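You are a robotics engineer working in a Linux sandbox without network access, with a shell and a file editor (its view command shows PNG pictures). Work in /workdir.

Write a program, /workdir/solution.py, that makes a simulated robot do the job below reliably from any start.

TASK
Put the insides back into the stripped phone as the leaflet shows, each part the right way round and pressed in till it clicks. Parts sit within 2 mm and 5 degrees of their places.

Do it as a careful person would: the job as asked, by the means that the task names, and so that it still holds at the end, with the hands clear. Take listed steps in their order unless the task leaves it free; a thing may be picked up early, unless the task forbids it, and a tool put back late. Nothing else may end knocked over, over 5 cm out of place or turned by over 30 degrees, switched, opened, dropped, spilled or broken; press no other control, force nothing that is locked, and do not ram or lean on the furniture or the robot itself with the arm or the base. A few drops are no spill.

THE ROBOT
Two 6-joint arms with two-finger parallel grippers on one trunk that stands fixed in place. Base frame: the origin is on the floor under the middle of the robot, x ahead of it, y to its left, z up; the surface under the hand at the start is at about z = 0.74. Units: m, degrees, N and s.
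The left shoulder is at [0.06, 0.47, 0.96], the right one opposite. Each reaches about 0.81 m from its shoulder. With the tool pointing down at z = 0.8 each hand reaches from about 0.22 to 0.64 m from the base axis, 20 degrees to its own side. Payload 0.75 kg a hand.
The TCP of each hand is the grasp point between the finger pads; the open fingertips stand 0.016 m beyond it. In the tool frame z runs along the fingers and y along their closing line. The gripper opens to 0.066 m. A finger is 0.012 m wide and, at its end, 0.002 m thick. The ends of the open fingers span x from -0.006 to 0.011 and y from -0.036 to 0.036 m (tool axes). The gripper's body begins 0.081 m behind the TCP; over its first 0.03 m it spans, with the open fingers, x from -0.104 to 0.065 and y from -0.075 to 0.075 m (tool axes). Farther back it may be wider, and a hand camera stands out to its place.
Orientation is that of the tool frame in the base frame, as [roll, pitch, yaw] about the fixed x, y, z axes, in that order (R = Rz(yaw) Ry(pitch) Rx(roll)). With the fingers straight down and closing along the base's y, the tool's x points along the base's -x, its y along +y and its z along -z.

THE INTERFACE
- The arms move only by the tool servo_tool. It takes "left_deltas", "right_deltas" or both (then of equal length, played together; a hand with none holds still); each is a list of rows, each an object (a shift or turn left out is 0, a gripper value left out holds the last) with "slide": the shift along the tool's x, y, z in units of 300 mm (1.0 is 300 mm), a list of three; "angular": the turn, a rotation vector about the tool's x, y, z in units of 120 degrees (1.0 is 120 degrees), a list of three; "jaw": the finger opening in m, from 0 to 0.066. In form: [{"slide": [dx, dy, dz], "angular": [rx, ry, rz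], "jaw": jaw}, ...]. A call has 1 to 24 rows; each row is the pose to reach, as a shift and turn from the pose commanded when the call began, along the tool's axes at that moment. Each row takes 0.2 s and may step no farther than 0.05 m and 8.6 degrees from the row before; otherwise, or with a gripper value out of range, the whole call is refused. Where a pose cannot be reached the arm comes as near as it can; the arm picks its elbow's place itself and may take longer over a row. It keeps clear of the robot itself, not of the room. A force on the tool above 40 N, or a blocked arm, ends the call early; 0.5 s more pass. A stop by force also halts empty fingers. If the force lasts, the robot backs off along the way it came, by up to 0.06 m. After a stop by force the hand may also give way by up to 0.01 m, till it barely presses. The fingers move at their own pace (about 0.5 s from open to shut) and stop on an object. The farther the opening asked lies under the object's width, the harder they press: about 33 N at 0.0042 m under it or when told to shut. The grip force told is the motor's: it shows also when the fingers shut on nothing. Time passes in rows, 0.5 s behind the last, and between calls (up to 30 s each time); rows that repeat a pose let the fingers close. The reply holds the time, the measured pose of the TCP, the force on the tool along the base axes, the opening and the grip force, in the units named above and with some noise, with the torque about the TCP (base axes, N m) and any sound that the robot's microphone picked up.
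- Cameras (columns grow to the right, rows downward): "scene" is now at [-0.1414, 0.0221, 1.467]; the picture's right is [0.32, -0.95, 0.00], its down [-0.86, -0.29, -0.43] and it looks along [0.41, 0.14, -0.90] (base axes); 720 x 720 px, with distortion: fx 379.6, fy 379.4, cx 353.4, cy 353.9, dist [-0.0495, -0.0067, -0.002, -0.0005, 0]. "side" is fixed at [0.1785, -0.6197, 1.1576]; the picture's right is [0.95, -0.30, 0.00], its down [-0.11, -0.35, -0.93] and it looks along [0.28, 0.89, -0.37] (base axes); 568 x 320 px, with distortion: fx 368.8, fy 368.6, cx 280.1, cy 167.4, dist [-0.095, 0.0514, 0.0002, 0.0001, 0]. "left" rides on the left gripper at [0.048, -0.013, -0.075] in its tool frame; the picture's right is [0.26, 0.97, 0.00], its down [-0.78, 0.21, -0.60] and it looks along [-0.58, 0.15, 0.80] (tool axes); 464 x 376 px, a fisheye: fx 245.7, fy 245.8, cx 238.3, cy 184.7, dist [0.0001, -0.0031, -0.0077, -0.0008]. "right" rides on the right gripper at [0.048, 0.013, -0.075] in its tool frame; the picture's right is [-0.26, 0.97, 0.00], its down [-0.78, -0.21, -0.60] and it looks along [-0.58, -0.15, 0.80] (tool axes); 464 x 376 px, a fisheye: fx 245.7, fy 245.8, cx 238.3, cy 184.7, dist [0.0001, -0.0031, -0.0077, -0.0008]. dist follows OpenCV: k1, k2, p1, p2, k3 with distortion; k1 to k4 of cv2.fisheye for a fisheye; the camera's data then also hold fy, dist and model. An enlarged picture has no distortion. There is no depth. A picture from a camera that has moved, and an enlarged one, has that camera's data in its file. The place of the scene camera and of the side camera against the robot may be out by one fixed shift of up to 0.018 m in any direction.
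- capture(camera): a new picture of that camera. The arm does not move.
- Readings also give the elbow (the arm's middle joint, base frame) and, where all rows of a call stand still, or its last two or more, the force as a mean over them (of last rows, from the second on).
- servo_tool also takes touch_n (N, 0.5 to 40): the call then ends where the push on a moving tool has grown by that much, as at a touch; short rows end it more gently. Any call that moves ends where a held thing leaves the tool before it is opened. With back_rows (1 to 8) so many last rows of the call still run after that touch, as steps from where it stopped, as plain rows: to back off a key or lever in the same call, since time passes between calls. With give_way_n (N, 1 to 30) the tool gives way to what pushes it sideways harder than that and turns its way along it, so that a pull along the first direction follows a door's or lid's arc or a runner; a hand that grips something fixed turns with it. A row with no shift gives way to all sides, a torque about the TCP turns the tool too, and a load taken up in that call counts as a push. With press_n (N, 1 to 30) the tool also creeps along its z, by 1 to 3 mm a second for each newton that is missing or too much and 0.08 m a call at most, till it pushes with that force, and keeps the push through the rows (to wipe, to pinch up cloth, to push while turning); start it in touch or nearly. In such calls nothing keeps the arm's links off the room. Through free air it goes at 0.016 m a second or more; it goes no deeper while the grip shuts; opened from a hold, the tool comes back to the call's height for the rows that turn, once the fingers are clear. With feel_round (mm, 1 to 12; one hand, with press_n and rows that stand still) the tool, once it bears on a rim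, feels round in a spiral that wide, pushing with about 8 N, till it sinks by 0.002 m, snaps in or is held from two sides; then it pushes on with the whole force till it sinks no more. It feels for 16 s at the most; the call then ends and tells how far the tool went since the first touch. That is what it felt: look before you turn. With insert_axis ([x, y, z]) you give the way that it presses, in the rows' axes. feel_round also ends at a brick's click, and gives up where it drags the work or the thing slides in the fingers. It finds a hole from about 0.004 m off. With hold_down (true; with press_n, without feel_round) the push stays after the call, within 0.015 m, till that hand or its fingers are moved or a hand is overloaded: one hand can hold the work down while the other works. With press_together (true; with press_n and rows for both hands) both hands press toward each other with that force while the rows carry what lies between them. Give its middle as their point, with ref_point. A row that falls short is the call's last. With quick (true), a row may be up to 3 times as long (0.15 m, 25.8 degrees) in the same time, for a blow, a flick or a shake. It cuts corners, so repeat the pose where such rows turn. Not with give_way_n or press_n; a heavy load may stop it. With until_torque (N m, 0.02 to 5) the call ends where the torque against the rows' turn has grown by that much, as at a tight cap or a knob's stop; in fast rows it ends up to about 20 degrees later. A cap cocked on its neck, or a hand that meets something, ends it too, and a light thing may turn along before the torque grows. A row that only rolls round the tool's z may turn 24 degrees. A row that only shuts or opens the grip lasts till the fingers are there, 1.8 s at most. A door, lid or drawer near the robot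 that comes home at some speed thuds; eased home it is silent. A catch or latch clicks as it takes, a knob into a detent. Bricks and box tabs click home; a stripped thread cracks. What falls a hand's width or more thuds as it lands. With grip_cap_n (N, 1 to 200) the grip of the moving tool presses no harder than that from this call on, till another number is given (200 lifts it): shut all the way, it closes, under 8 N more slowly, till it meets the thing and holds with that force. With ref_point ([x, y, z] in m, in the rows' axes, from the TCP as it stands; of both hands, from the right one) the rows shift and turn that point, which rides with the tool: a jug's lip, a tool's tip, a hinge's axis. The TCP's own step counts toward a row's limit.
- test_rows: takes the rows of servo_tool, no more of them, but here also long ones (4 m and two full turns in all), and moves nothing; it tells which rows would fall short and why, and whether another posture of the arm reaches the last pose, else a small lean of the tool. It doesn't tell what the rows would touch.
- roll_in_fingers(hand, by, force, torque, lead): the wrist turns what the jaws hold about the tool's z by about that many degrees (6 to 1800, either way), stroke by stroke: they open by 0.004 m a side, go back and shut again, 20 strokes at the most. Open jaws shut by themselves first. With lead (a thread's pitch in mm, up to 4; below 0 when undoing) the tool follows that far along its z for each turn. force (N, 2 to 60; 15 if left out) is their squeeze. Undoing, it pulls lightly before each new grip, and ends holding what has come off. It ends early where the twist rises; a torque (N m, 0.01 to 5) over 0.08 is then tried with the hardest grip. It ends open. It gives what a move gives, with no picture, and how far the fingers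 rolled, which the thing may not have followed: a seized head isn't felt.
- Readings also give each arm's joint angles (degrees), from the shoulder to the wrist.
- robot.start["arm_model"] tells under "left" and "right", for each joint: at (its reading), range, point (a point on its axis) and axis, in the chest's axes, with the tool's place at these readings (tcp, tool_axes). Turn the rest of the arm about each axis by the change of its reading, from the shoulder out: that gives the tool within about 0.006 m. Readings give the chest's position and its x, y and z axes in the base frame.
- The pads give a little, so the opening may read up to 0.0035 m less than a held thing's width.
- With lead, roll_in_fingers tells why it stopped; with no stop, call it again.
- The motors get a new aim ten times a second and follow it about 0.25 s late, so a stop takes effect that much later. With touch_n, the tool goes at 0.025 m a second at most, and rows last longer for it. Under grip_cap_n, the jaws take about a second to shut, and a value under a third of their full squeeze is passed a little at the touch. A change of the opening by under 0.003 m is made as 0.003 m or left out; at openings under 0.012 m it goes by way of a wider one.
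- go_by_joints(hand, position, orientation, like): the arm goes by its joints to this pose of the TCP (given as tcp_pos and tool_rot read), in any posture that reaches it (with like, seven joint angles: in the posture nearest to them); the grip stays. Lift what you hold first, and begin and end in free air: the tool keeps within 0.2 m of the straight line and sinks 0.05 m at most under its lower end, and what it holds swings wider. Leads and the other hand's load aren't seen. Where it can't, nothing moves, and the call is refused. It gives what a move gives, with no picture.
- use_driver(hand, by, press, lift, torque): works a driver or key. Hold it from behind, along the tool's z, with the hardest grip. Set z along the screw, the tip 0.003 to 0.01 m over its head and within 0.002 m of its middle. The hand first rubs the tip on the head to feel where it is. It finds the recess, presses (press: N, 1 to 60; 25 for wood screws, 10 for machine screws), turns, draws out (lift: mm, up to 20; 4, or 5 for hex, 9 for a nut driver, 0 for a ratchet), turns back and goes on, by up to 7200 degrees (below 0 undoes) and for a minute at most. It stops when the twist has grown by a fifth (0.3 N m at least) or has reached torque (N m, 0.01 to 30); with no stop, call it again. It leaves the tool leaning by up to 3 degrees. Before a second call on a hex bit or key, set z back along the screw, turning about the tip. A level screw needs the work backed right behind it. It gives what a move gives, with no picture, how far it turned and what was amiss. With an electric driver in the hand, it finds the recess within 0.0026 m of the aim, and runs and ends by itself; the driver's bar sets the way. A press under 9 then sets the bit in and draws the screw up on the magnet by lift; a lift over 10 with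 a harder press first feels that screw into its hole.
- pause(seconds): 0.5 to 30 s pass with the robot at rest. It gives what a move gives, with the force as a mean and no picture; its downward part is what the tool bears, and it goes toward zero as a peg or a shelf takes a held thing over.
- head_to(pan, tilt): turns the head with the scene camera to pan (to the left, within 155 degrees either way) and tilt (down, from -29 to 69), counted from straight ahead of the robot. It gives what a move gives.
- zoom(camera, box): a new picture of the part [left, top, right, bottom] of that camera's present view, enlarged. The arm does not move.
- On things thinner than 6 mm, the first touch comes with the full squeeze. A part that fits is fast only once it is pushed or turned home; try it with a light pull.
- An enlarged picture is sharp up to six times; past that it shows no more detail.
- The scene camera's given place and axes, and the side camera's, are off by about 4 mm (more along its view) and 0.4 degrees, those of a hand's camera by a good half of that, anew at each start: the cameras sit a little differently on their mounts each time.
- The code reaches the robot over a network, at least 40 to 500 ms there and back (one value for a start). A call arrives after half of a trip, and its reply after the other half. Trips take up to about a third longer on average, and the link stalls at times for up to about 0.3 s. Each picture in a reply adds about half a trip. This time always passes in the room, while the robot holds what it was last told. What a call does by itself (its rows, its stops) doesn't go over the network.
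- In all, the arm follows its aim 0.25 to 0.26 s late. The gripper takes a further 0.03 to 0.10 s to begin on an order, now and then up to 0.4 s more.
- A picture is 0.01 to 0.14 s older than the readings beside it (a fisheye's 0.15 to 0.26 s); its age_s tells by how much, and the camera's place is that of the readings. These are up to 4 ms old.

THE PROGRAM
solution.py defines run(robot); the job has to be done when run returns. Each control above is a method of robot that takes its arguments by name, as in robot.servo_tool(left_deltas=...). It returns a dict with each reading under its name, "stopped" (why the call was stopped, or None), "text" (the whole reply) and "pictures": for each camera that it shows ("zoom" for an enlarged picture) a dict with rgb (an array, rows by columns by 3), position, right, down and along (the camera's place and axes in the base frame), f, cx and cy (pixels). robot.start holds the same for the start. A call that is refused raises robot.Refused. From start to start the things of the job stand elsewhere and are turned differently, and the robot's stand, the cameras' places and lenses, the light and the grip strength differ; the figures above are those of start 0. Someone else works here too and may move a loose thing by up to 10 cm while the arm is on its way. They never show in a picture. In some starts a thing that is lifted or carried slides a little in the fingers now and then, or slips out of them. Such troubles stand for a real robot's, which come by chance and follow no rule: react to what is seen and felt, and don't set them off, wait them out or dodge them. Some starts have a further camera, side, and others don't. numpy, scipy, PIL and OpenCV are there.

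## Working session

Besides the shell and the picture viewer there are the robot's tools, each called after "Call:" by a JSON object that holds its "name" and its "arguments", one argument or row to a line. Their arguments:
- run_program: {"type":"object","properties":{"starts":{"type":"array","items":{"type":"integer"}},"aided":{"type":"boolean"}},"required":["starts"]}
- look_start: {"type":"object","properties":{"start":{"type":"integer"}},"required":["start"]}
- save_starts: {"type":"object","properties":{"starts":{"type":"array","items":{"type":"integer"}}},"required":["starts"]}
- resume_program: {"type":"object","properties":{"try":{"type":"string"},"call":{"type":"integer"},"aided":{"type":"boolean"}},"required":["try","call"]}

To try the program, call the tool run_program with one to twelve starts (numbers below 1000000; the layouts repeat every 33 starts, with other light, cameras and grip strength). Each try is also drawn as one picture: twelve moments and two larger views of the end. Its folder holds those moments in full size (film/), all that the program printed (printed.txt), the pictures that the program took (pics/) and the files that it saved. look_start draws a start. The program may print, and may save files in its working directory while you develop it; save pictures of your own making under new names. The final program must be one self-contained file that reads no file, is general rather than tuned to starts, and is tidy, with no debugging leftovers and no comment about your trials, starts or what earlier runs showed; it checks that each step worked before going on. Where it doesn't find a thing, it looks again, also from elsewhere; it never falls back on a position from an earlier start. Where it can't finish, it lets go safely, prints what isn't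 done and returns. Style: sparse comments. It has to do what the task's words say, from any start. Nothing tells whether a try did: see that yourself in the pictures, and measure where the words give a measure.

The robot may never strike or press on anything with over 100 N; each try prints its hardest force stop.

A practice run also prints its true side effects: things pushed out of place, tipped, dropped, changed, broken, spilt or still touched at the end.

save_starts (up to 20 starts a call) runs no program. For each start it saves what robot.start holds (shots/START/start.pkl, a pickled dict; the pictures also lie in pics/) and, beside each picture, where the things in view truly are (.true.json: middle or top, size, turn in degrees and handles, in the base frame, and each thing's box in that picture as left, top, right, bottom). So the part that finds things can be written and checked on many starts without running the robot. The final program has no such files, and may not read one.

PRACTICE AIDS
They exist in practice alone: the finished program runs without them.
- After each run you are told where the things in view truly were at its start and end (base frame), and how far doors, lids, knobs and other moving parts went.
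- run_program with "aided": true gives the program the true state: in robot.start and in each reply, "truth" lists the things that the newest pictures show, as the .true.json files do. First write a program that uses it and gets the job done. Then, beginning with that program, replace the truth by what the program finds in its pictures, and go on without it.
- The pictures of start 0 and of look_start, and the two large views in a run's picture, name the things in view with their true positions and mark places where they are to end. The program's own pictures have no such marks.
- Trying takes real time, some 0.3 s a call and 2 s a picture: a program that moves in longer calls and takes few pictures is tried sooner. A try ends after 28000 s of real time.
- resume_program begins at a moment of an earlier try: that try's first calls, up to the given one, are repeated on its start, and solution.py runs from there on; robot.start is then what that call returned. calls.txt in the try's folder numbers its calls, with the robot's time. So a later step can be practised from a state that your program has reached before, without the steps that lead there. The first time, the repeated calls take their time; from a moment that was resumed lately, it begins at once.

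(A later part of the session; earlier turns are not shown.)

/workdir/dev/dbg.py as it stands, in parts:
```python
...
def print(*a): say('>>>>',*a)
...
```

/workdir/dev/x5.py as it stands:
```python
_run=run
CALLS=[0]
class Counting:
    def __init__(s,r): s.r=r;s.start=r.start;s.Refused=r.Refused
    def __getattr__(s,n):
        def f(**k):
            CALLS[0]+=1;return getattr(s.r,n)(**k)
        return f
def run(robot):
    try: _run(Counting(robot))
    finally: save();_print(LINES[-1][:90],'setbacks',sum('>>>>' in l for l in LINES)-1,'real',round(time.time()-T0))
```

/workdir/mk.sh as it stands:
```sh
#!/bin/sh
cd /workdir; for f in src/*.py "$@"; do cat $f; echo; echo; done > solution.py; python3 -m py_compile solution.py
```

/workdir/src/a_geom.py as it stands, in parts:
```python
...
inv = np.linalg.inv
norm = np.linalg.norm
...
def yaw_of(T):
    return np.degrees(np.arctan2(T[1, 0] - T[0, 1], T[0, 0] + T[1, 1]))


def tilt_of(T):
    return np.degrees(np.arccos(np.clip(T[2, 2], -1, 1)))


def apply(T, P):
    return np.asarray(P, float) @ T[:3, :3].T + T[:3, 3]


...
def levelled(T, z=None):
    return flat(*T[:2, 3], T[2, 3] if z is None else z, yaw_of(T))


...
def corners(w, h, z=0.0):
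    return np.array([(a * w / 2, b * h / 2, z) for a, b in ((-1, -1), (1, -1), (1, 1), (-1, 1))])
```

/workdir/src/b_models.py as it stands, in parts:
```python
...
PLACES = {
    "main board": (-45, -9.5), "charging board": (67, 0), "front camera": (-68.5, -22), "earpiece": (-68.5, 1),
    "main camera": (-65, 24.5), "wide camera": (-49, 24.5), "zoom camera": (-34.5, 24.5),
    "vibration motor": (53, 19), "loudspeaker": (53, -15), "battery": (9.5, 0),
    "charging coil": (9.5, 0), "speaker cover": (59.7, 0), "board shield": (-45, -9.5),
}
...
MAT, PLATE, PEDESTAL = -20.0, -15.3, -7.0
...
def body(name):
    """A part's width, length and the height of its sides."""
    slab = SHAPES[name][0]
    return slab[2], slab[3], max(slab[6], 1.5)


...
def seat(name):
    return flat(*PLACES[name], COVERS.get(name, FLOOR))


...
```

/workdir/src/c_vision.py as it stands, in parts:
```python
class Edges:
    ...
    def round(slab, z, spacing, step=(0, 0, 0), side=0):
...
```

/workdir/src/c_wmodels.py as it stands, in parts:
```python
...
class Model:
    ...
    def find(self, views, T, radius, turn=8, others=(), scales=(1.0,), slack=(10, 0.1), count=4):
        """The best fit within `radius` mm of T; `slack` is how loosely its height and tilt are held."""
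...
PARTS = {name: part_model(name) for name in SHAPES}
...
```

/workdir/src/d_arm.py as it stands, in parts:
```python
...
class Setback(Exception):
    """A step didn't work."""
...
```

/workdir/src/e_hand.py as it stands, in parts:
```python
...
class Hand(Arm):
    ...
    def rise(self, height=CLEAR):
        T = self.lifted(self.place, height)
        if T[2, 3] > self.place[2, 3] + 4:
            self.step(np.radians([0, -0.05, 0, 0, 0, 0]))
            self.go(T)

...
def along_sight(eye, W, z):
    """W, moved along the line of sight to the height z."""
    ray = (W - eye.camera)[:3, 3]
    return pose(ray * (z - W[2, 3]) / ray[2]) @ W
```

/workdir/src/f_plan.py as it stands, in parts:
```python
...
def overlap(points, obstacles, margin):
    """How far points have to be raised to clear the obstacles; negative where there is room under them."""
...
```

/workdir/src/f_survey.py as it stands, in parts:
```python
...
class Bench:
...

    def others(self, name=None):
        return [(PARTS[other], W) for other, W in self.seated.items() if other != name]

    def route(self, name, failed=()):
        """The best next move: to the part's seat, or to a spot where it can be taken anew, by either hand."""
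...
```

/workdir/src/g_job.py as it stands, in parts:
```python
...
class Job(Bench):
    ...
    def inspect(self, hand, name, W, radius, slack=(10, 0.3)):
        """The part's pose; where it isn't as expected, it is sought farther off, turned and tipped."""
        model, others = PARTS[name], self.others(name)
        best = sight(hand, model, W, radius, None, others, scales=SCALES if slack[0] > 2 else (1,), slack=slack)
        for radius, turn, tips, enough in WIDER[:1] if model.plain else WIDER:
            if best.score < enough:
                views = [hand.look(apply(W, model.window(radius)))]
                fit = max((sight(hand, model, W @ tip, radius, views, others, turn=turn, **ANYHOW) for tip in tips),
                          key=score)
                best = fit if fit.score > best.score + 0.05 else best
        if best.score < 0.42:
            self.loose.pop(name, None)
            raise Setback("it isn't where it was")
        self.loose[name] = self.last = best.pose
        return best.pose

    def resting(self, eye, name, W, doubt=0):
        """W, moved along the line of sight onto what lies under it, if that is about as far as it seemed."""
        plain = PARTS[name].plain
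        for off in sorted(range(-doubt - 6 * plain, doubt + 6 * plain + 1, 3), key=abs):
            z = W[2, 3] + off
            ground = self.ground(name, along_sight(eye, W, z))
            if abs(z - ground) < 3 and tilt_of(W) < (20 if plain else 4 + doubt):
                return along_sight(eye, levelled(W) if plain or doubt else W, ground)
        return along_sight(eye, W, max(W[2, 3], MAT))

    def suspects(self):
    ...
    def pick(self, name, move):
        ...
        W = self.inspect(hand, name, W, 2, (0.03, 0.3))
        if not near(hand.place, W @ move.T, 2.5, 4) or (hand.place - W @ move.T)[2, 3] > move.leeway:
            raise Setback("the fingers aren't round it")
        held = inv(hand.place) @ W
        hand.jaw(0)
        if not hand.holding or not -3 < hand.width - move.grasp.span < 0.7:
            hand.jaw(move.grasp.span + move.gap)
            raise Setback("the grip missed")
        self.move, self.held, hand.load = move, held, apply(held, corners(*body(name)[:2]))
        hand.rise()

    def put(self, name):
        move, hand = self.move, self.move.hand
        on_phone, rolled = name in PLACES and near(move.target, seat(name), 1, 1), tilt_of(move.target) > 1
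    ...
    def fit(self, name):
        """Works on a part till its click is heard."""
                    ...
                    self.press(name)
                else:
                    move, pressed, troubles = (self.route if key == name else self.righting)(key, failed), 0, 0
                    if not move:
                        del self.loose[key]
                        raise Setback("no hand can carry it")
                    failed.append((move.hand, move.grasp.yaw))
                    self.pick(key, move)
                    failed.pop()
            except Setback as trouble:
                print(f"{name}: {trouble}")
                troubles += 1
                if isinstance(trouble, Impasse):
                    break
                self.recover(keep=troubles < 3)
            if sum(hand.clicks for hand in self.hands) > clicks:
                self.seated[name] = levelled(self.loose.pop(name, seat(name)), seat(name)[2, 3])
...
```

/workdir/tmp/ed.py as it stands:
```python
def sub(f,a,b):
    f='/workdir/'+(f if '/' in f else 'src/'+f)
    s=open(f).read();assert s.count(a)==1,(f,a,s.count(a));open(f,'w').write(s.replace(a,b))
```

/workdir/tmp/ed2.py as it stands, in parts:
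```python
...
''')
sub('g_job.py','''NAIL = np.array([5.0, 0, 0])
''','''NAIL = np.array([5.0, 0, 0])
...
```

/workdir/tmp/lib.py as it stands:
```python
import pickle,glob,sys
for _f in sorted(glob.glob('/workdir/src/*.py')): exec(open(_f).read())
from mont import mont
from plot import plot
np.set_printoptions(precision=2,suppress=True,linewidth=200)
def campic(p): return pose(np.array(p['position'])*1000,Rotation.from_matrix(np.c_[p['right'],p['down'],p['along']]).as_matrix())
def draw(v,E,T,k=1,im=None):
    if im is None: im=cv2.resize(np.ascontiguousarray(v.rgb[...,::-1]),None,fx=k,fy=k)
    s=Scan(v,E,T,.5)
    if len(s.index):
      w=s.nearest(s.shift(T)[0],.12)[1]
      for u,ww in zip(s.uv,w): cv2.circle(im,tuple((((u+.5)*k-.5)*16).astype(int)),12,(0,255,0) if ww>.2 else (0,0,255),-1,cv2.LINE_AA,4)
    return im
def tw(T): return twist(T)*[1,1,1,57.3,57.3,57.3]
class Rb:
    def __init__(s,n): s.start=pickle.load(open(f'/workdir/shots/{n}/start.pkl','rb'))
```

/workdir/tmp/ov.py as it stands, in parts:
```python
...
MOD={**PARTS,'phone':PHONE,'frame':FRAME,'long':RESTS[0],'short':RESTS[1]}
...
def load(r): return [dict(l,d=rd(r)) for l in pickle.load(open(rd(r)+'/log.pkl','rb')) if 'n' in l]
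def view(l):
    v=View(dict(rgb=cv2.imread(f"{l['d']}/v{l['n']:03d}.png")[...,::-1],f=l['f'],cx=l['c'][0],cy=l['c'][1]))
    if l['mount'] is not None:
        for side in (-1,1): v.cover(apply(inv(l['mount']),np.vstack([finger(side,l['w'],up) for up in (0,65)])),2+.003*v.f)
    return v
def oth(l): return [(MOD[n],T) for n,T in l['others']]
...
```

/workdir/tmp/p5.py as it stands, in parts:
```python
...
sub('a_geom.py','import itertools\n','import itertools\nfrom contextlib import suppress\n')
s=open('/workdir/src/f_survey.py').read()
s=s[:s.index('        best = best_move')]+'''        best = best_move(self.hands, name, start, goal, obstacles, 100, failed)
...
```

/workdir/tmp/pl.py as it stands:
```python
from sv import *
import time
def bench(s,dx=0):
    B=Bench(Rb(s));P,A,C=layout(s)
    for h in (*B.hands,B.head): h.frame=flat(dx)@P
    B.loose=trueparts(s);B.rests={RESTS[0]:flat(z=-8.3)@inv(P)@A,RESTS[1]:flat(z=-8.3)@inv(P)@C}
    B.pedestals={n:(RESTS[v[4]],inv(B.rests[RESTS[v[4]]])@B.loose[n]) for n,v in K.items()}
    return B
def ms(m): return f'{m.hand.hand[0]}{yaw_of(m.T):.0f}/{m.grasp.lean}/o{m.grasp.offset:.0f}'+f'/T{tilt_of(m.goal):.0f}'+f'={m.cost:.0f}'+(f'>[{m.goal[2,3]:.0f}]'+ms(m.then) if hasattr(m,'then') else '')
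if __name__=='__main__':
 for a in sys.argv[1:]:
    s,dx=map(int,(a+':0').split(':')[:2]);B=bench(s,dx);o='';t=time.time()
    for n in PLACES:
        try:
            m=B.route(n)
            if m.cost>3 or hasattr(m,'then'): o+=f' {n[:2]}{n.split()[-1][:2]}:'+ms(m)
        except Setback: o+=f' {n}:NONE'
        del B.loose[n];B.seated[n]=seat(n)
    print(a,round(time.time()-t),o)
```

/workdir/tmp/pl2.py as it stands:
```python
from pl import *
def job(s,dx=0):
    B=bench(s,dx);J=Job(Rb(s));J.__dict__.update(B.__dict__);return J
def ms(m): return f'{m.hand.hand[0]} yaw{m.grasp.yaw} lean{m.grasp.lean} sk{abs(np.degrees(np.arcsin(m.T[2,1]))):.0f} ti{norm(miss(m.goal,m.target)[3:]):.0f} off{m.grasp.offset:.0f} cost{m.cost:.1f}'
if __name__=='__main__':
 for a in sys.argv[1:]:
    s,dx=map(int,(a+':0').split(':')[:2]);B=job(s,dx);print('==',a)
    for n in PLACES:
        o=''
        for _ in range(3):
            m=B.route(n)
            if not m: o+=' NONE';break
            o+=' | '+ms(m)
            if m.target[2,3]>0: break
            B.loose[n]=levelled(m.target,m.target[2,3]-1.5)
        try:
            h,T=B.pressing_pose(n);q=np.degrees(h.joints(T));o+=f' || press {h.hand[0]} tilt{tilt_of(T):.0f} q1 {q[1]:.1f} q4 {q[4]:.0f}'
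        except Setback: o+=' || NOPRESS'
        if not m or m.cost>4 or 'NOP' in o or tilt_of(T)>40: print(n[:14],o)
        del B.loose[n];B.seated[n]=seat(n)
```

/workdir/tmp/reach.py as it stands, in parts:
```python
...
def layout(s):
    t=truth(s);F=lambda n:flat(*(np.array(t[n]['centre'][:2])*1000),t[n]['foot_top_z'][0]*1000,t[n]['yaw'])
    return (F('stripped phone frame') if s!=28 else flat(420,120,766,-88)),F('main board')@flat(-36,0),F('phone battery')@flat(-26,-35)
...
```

View /workdir/tmp/m.png

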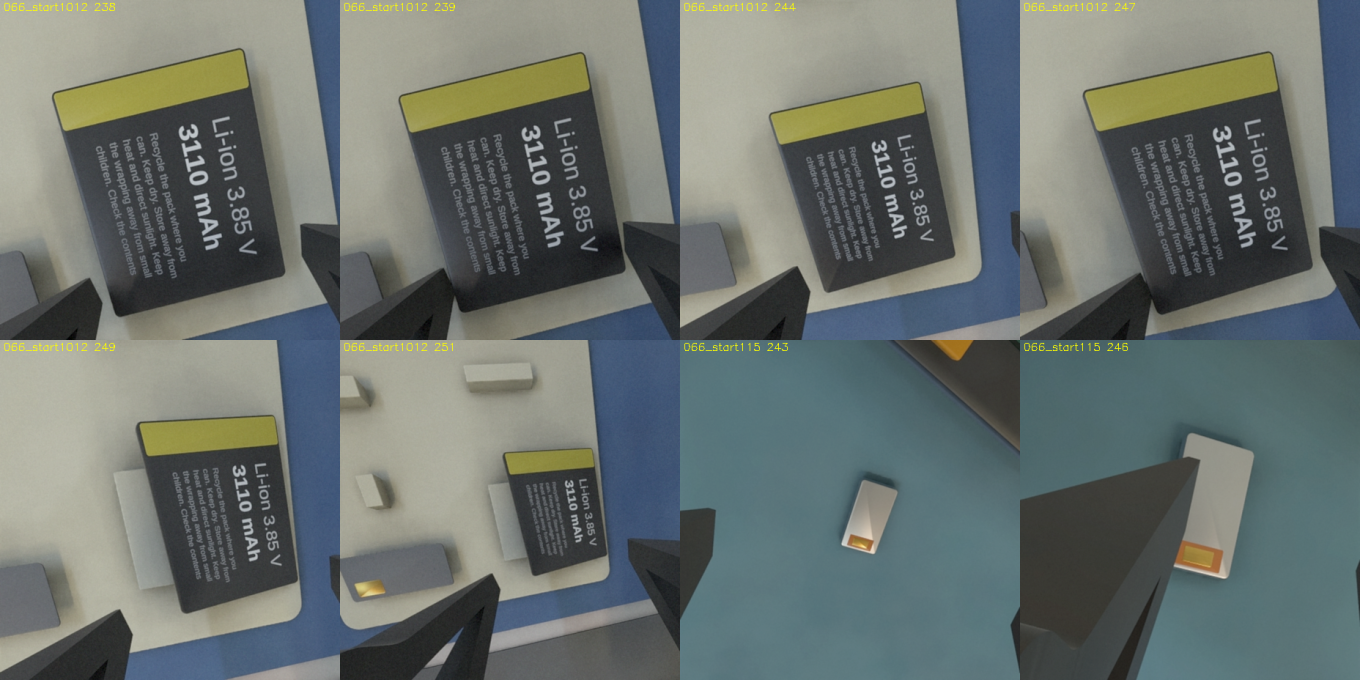

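```bash
cd /workdir/tmp && cat > pl3.py <<'EOF'
from pl2 import *
import os
seen={}
for s in sorted(map(int,os.listdir('/workdir/shots'))):
    try: P,A,C=layout(s)
    except KeyError: continue
    seen.setdefault((s%33,round(P[0,3]/10)),[]).append(s)
print(len(seen))
for k,v in seen.items():
    B=job(v[0]);n='battery'
    for o in list(PLACES)[:9]: del B.loose[o];B.seated[o]=seat(o)
    p=(B.head.frame@B.loose[n])[:2,3];d=norm(p-(60,-470))
    if d<590: continue
    m=B.route(n);print(v,p.round(),round(d),round(yaw_of(B.head.frame@B.loose[n])),m and ms(m))
EOF
python3 pl3.py
```

```text
50
[5, 1028] [517. -72.] 606 -78 r yaw0 lean15 sk0 ti0 off0 cost0.4
[7, 1030] [555. -91.] 623 -97 r yaw0 lean25 sk0 ti0 off0 cost1.1
[11] [ 576. -162.] 601 -84 r yaw0 lean15 sk0 ti0 off0 cost0.4
[12] [ 563. -116.] 615 -92 r yaw0 lean20 sk0 ti0 off0 cost0.5
[16, 115, 1039] [ 599. -169.] 617 -101 r yaw0 lean20 sk0 ti0 off0 cost0.7
[27, 1050] [ 587. -118.] 634 -99 r yaw0 lean25 sk0 ti0 off0 cost1.3
[30] [ 591. -108.] 643 -84 r yaw0 lean30 sk2 ti0 off13 cost3.7
[127] [ 609. -160.] 630 -90 r yaw0 lean30 sk0 ti0 off0 cost1.7
[1012] [ 626. -113.] 669 -87 r yaw0 lean25 sk10 ti0 off26 cost14.4
[1046] [ 600. -136.] 635 -95 r yaw0 lean25 sk0 ti0 off0 cost1.3
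[1052] [488. -19.] 622 -90 l yaw180 lean25 sk0 ti0 off0 cost1.1
```

```bash
cd /workdir/tmp && cat ov.py; cat idn.py | head -20
```

```text
from lib import *
MOD={**PARTS,'phone':PHONE,'frame':FRAME,'long':RESTS[0],'short':RESTS[1]}
def rd(r): return glob.glob(f'/workdir/runs/{r}*')[0]
def load(r): return [dict(l,d=rd(r)) for l in pickle.load(open(rd(r)+'/log.pkl','rb')) if 'n' in l]
def view(l):
    v=View(dict(rgb=cv2.imread(f"{l['d']}/v{l['n']:03d}.png")[...,::-1],f=l['f'],cx=l['c'][0],cy=l['c'][1]))
    if l['mount'] is not None:
        for side in (-1,1): v.cover(apply(inv(l['mount']),np.vstack([finger(side,l['w'],up) for up in (0,65)])),2+.003*v.f)
    return v
def oth(l): return [(MOD[n],T) for n,T in l['others']]
def grid(ims,cols,size,name='m'):
    ims=[cv2.resize(i,(size,size),interpolation=cv2.INTER_AREA) for i in ims];ims+=[0*ims[0]]*(-len(ims)%cols)
    cv2.imwrite(f'/workdir/tmp/{name}.png',np.vstack([np.hstack(ims[i:i+cols]) for i in range(0,len(ims),cols)]))
def pic(l,T=None,k=1):
    v=view(l);T=l['T'] if T is None else T;v.rgb=(255*(v.rgb/255)**.7).astype(np.uint8)
    im=draw(v,MOD[l['name']].visible(T,oth(l)),T,k);cv2.putText(im,f"{l['n']} {l['name']} {l['score']:.2f}",(4,14),0,.5,(0,255,255));return im
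if __name__=='__main__':
    L={l['n']:l for l in load(sys.argv[1])};ns=list(map(int,sys.argv[2:]))
    grid([pic(L[n]) for n in ns],min(3,len(ns)),464)
from ov import *
L=load(sys.argv[1]);a,b=map(int,sys.argv[2:4]);th=float(sys.argv[4]) if len(sys.argv)>4 else 0
import collections
G=collections.OrderedDict()
for l in L:
    if a<=l['n']<=b and l['radius'] in (25,85): G.setdefault(l['n'],[]).append(l)
for n,g in G.items():
    m=max(g,key=lambda l:l['score'])
    if m['score']>th: print(n,g[0]['eye'][0],str(g[0]['name'])[:5],g[0]['radius'],' '.join('%.0f'%(100*l['score']) for l in g),m['U'][:3,3].round(),round(yaw_of(m['U'])),round(tilt_of(m['U'])))
```

```bash
cd /workdir/tmp && cat > tl.py <<'EOF'
from ov import *
import os
class E: pass
for d in sorted(glob.glob('/workdir/runs/0[56]*')):
    r=os.path.basename(d)
    if not os.path.exists(d+'/log.pkl') or r<'052': continue
    last=None
    for l in load(r):
        if l['name'] not in PLACES or l['eye']=='head' or l['score']<0.5 or tilt_of(l['U'])<4 or l['o'].get('slack',(10,))[0]<2 or tilt_of(l['U'])>45: continue
        key=(l['name'],round(tilt_of(l['U'])/4))
        if key==last: continue
        last=key
        v=view(l);m=MOD[l['name']];back=inv(l['cam'])
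        f=m.find([v],back@levelled(l['U']),3,others=oth(l),slack=(10,0.3))
        print(r,l['n'],l['name'],'tilt %.0f z %.1f score %.2f | level %.2f z %.1f'%(tilt_of(l['U']),l['U'][2,3],l['score'],f.score,(l['cam']@f.T)[2,3]))
EOF
python3 tl.py
```

```text
052_start67 53 charging board tilt 4 z 11.0 score 0.70 | level 0.67 z 10.7
052_start77 65 charging board tilt 11 z 5.4 score 0.51 | level 0.55 z 4.7
056_start78 20 front camera tilt 5 z -8.7 score 0.61 | level 0.59 z -7.1
058_start78 53 front camera tilt 5 z -18.4 score 0.70 | level 0.73 z -17.5
060_start78 93 charging board tilt 16 z -19.6 score 0.51 | level 0.53 z -20.3
060_start78 95 charging board tilt 7 z -20.1 score 0.57 | level 0.51 z -20.1
060_start78 124 charging board tilt 12 z 4.9 score 0.54 | level 0.56 z 4.3
060_start78 128 charging board tilt 7 z 5.8 score 0.54 | level 0.51 z 6.1
060_start78 129 charging board tilt 5 z 6.9 score 0.65 | level 0.65 z 5.9
060_start78 156 front camera tilt 19 z -26.8 score 0.68 | level 0.57 z -20.4
060_start78 255 main camera tilt 7 z -22.7 score 0.73 | level 0.66 z -21.1
060_start78 298 wide camera tilt 8 z -23.4 score 0.60 | level 0.55 z -21.3
060_start78 401 vibration motor tilt 17 z -29.0 score 0.87 | level 0.69 z -20.9
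061_start105 236 battery tilt 4 z -16.6 score 0.57 | level 0.53 z -18.5
061_start107 121 wide camera tilt 5 z 7.9 score 0.56 | level 0.54 z 9.7
061_start109 244 charging coil tilt 20 z -10.3 score 0.74 | level 0.37 z -15.5
061_start109 256 charging coil tilt 17 z -11.7 score 0.72 | level 0.42 z -12.4
061_start115 159 wide camera tilt 4 z 9.0 score 0.53 | level 0.53 z 9.2
061_start115 215 vibration motor tilt 18 z -25.4 score 0.83 | level 0.66 z -19.7
061_start115 237 vibration motor tilt 7 z 5.0 score 0.71 | level 0.50 z 5.8
061_start118 65 charging board tilt 6 z 9.7 score 0.71 | level 0.68 z 9.4
061_start127 80 charging board tilt 8 z 10.7 score 0.62 | level 0.60 z 5.8
061_start127 90 charging board tilt 21 z 12.9 score 0.56 | level 0.57 z 6.4
061_start127 95 charging board tilt 23 z 11.1 score 0.63 | level 0.39 z 5.7
061_start127 101 charging board tilt 21 z 2.8 score 0.63 | level 0.18 z 4.3
061_start127 104 charging board tilt 15 z 26.9 score 0.57 | level 0.38 z 30.6
066_start1012 251 battery tilt 9 z -7.4 score 0.63 | level 0.53 z -12.1
066_start1012 256 battery tilt 13 z -6.9 score 0.66 | level 0.58 z -12.0
066_start1012 281 battery tilt 14 z -7.6 score 0.69 | level 0.43 z -8.3
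066_start1012 286 battery tilt 13 z -6.7 score 0.66 | level 0.57 z -11.4
066_start1039 254 battery tilt 10 z 11.5 score 0.59 | level 0.49 z 11.5
066_start1050 124 earpiece tilt 14 z 16.0 score 0.71 | level 0.72 z 8.9
066_start115 82 front camera tilt 5 z -7.0 score 0.51 | level 0.51 z -6.7
066_start115 167 wide camera tilt 4 z 11.8 score 0.52 | level 0.51 z 11.9
066_start115 243 vibration motor tilt 15 z -25.2 score 0.86 | level 0.73 z -25.2
066_start115 262 vibration motor tilt 11 z -35.8 score 0.72 | level 0.58 z -32.1
066_start16 71 front camera tilt 4 z -7.1 score 0.58 | level 0.56 z -7.1
066_start16 161 wide camera tilt 5 z 10.2 score 0.54 | level 0.53 z 9.5
066_start16 270 battery tilt 10 z 13.1 score 0.55 | level 0.43 z 12.4
```

```bash
cd /workdir/tmp && cat > ed3.py <<'EOF'
from ed import sub
sub('g_job.py','failed.pop()','failed.clear()')
sub('g_job.py','''                best = fit if fit.score > best.score + 0.05 else best
''','''                leap = abs((fit.pose - best.pose)[2, 3]) / model.radius
                best = fit if fit.score > best.score + 0.05 + 0.2 * leap else best
''')
sub('g_job.py','''        plain = PARTS[name].plain
        for off in sorted(range(-doubt - 6 * plain, doubt + 6 * plain + 1, 3), key=abs):
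            z = W[2, 3] + off
            ground = self.ground(name, along_sight(eye, W, z))
            if abs(z - ground) < 3 and tilt_of(W) < (20 if plain else 4 + doubt):
                return along_sight(eye, levelled(W) if plain or doubt else W, ground)
        return along_sight(eye, W, max(W[2, 3], MAT))
''','''        W, plain = along_sight(eye, W, max(W[2, 3], MAT)), PARTS[name].plain
        for off in sorted(range(-doubt - 6 * plain, doubt + 6 * plain + 1, 3), key=abs):
            U = along_sight(eye, W, W[2, 3] + off)
            ground = self.ground(name, U)
            if abs(U[2, 3] - ground) < 3 and (tilt_of(W) < (20 if plain else 4 + doubt) or self.even(name, U)):
                return along_sight(eye, levelled(W) if plain or doubt or tilt_of(W) > 4 else W, ground)
        return W
''')
sub('f_survey.py','''    def others(self, name=None):
''','''    def even(self, name, W):
        """Whether one flat surface lies under all of a part at W."""
        feet, obstacles = apply(levelled(W, 0), corners(*body(name)[:2])), self.obstacles(name, 0)
        return min(overlap(foot[None], obstacles, 0) for foot in feet) > self.ground(name, W, 2) - 0.5

    def others(self, name=None):
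''')
sub('g_job.py','''apply(held, corners(*body(name)[:2]))
        hand.rise()
''','''apply(held, corners(*body(name)[:2]))
        hand.rise()
        if not hand.holding:
            raise Setback("it has slipped out")
''')
EOF
python3 ed3.py; cd ..; awk 'length>120{print FILENAME":"FNR": "length}' src/*.py; ./mk.sh dev/dbg.py dev/x5.py
```

```text
(no output)
```

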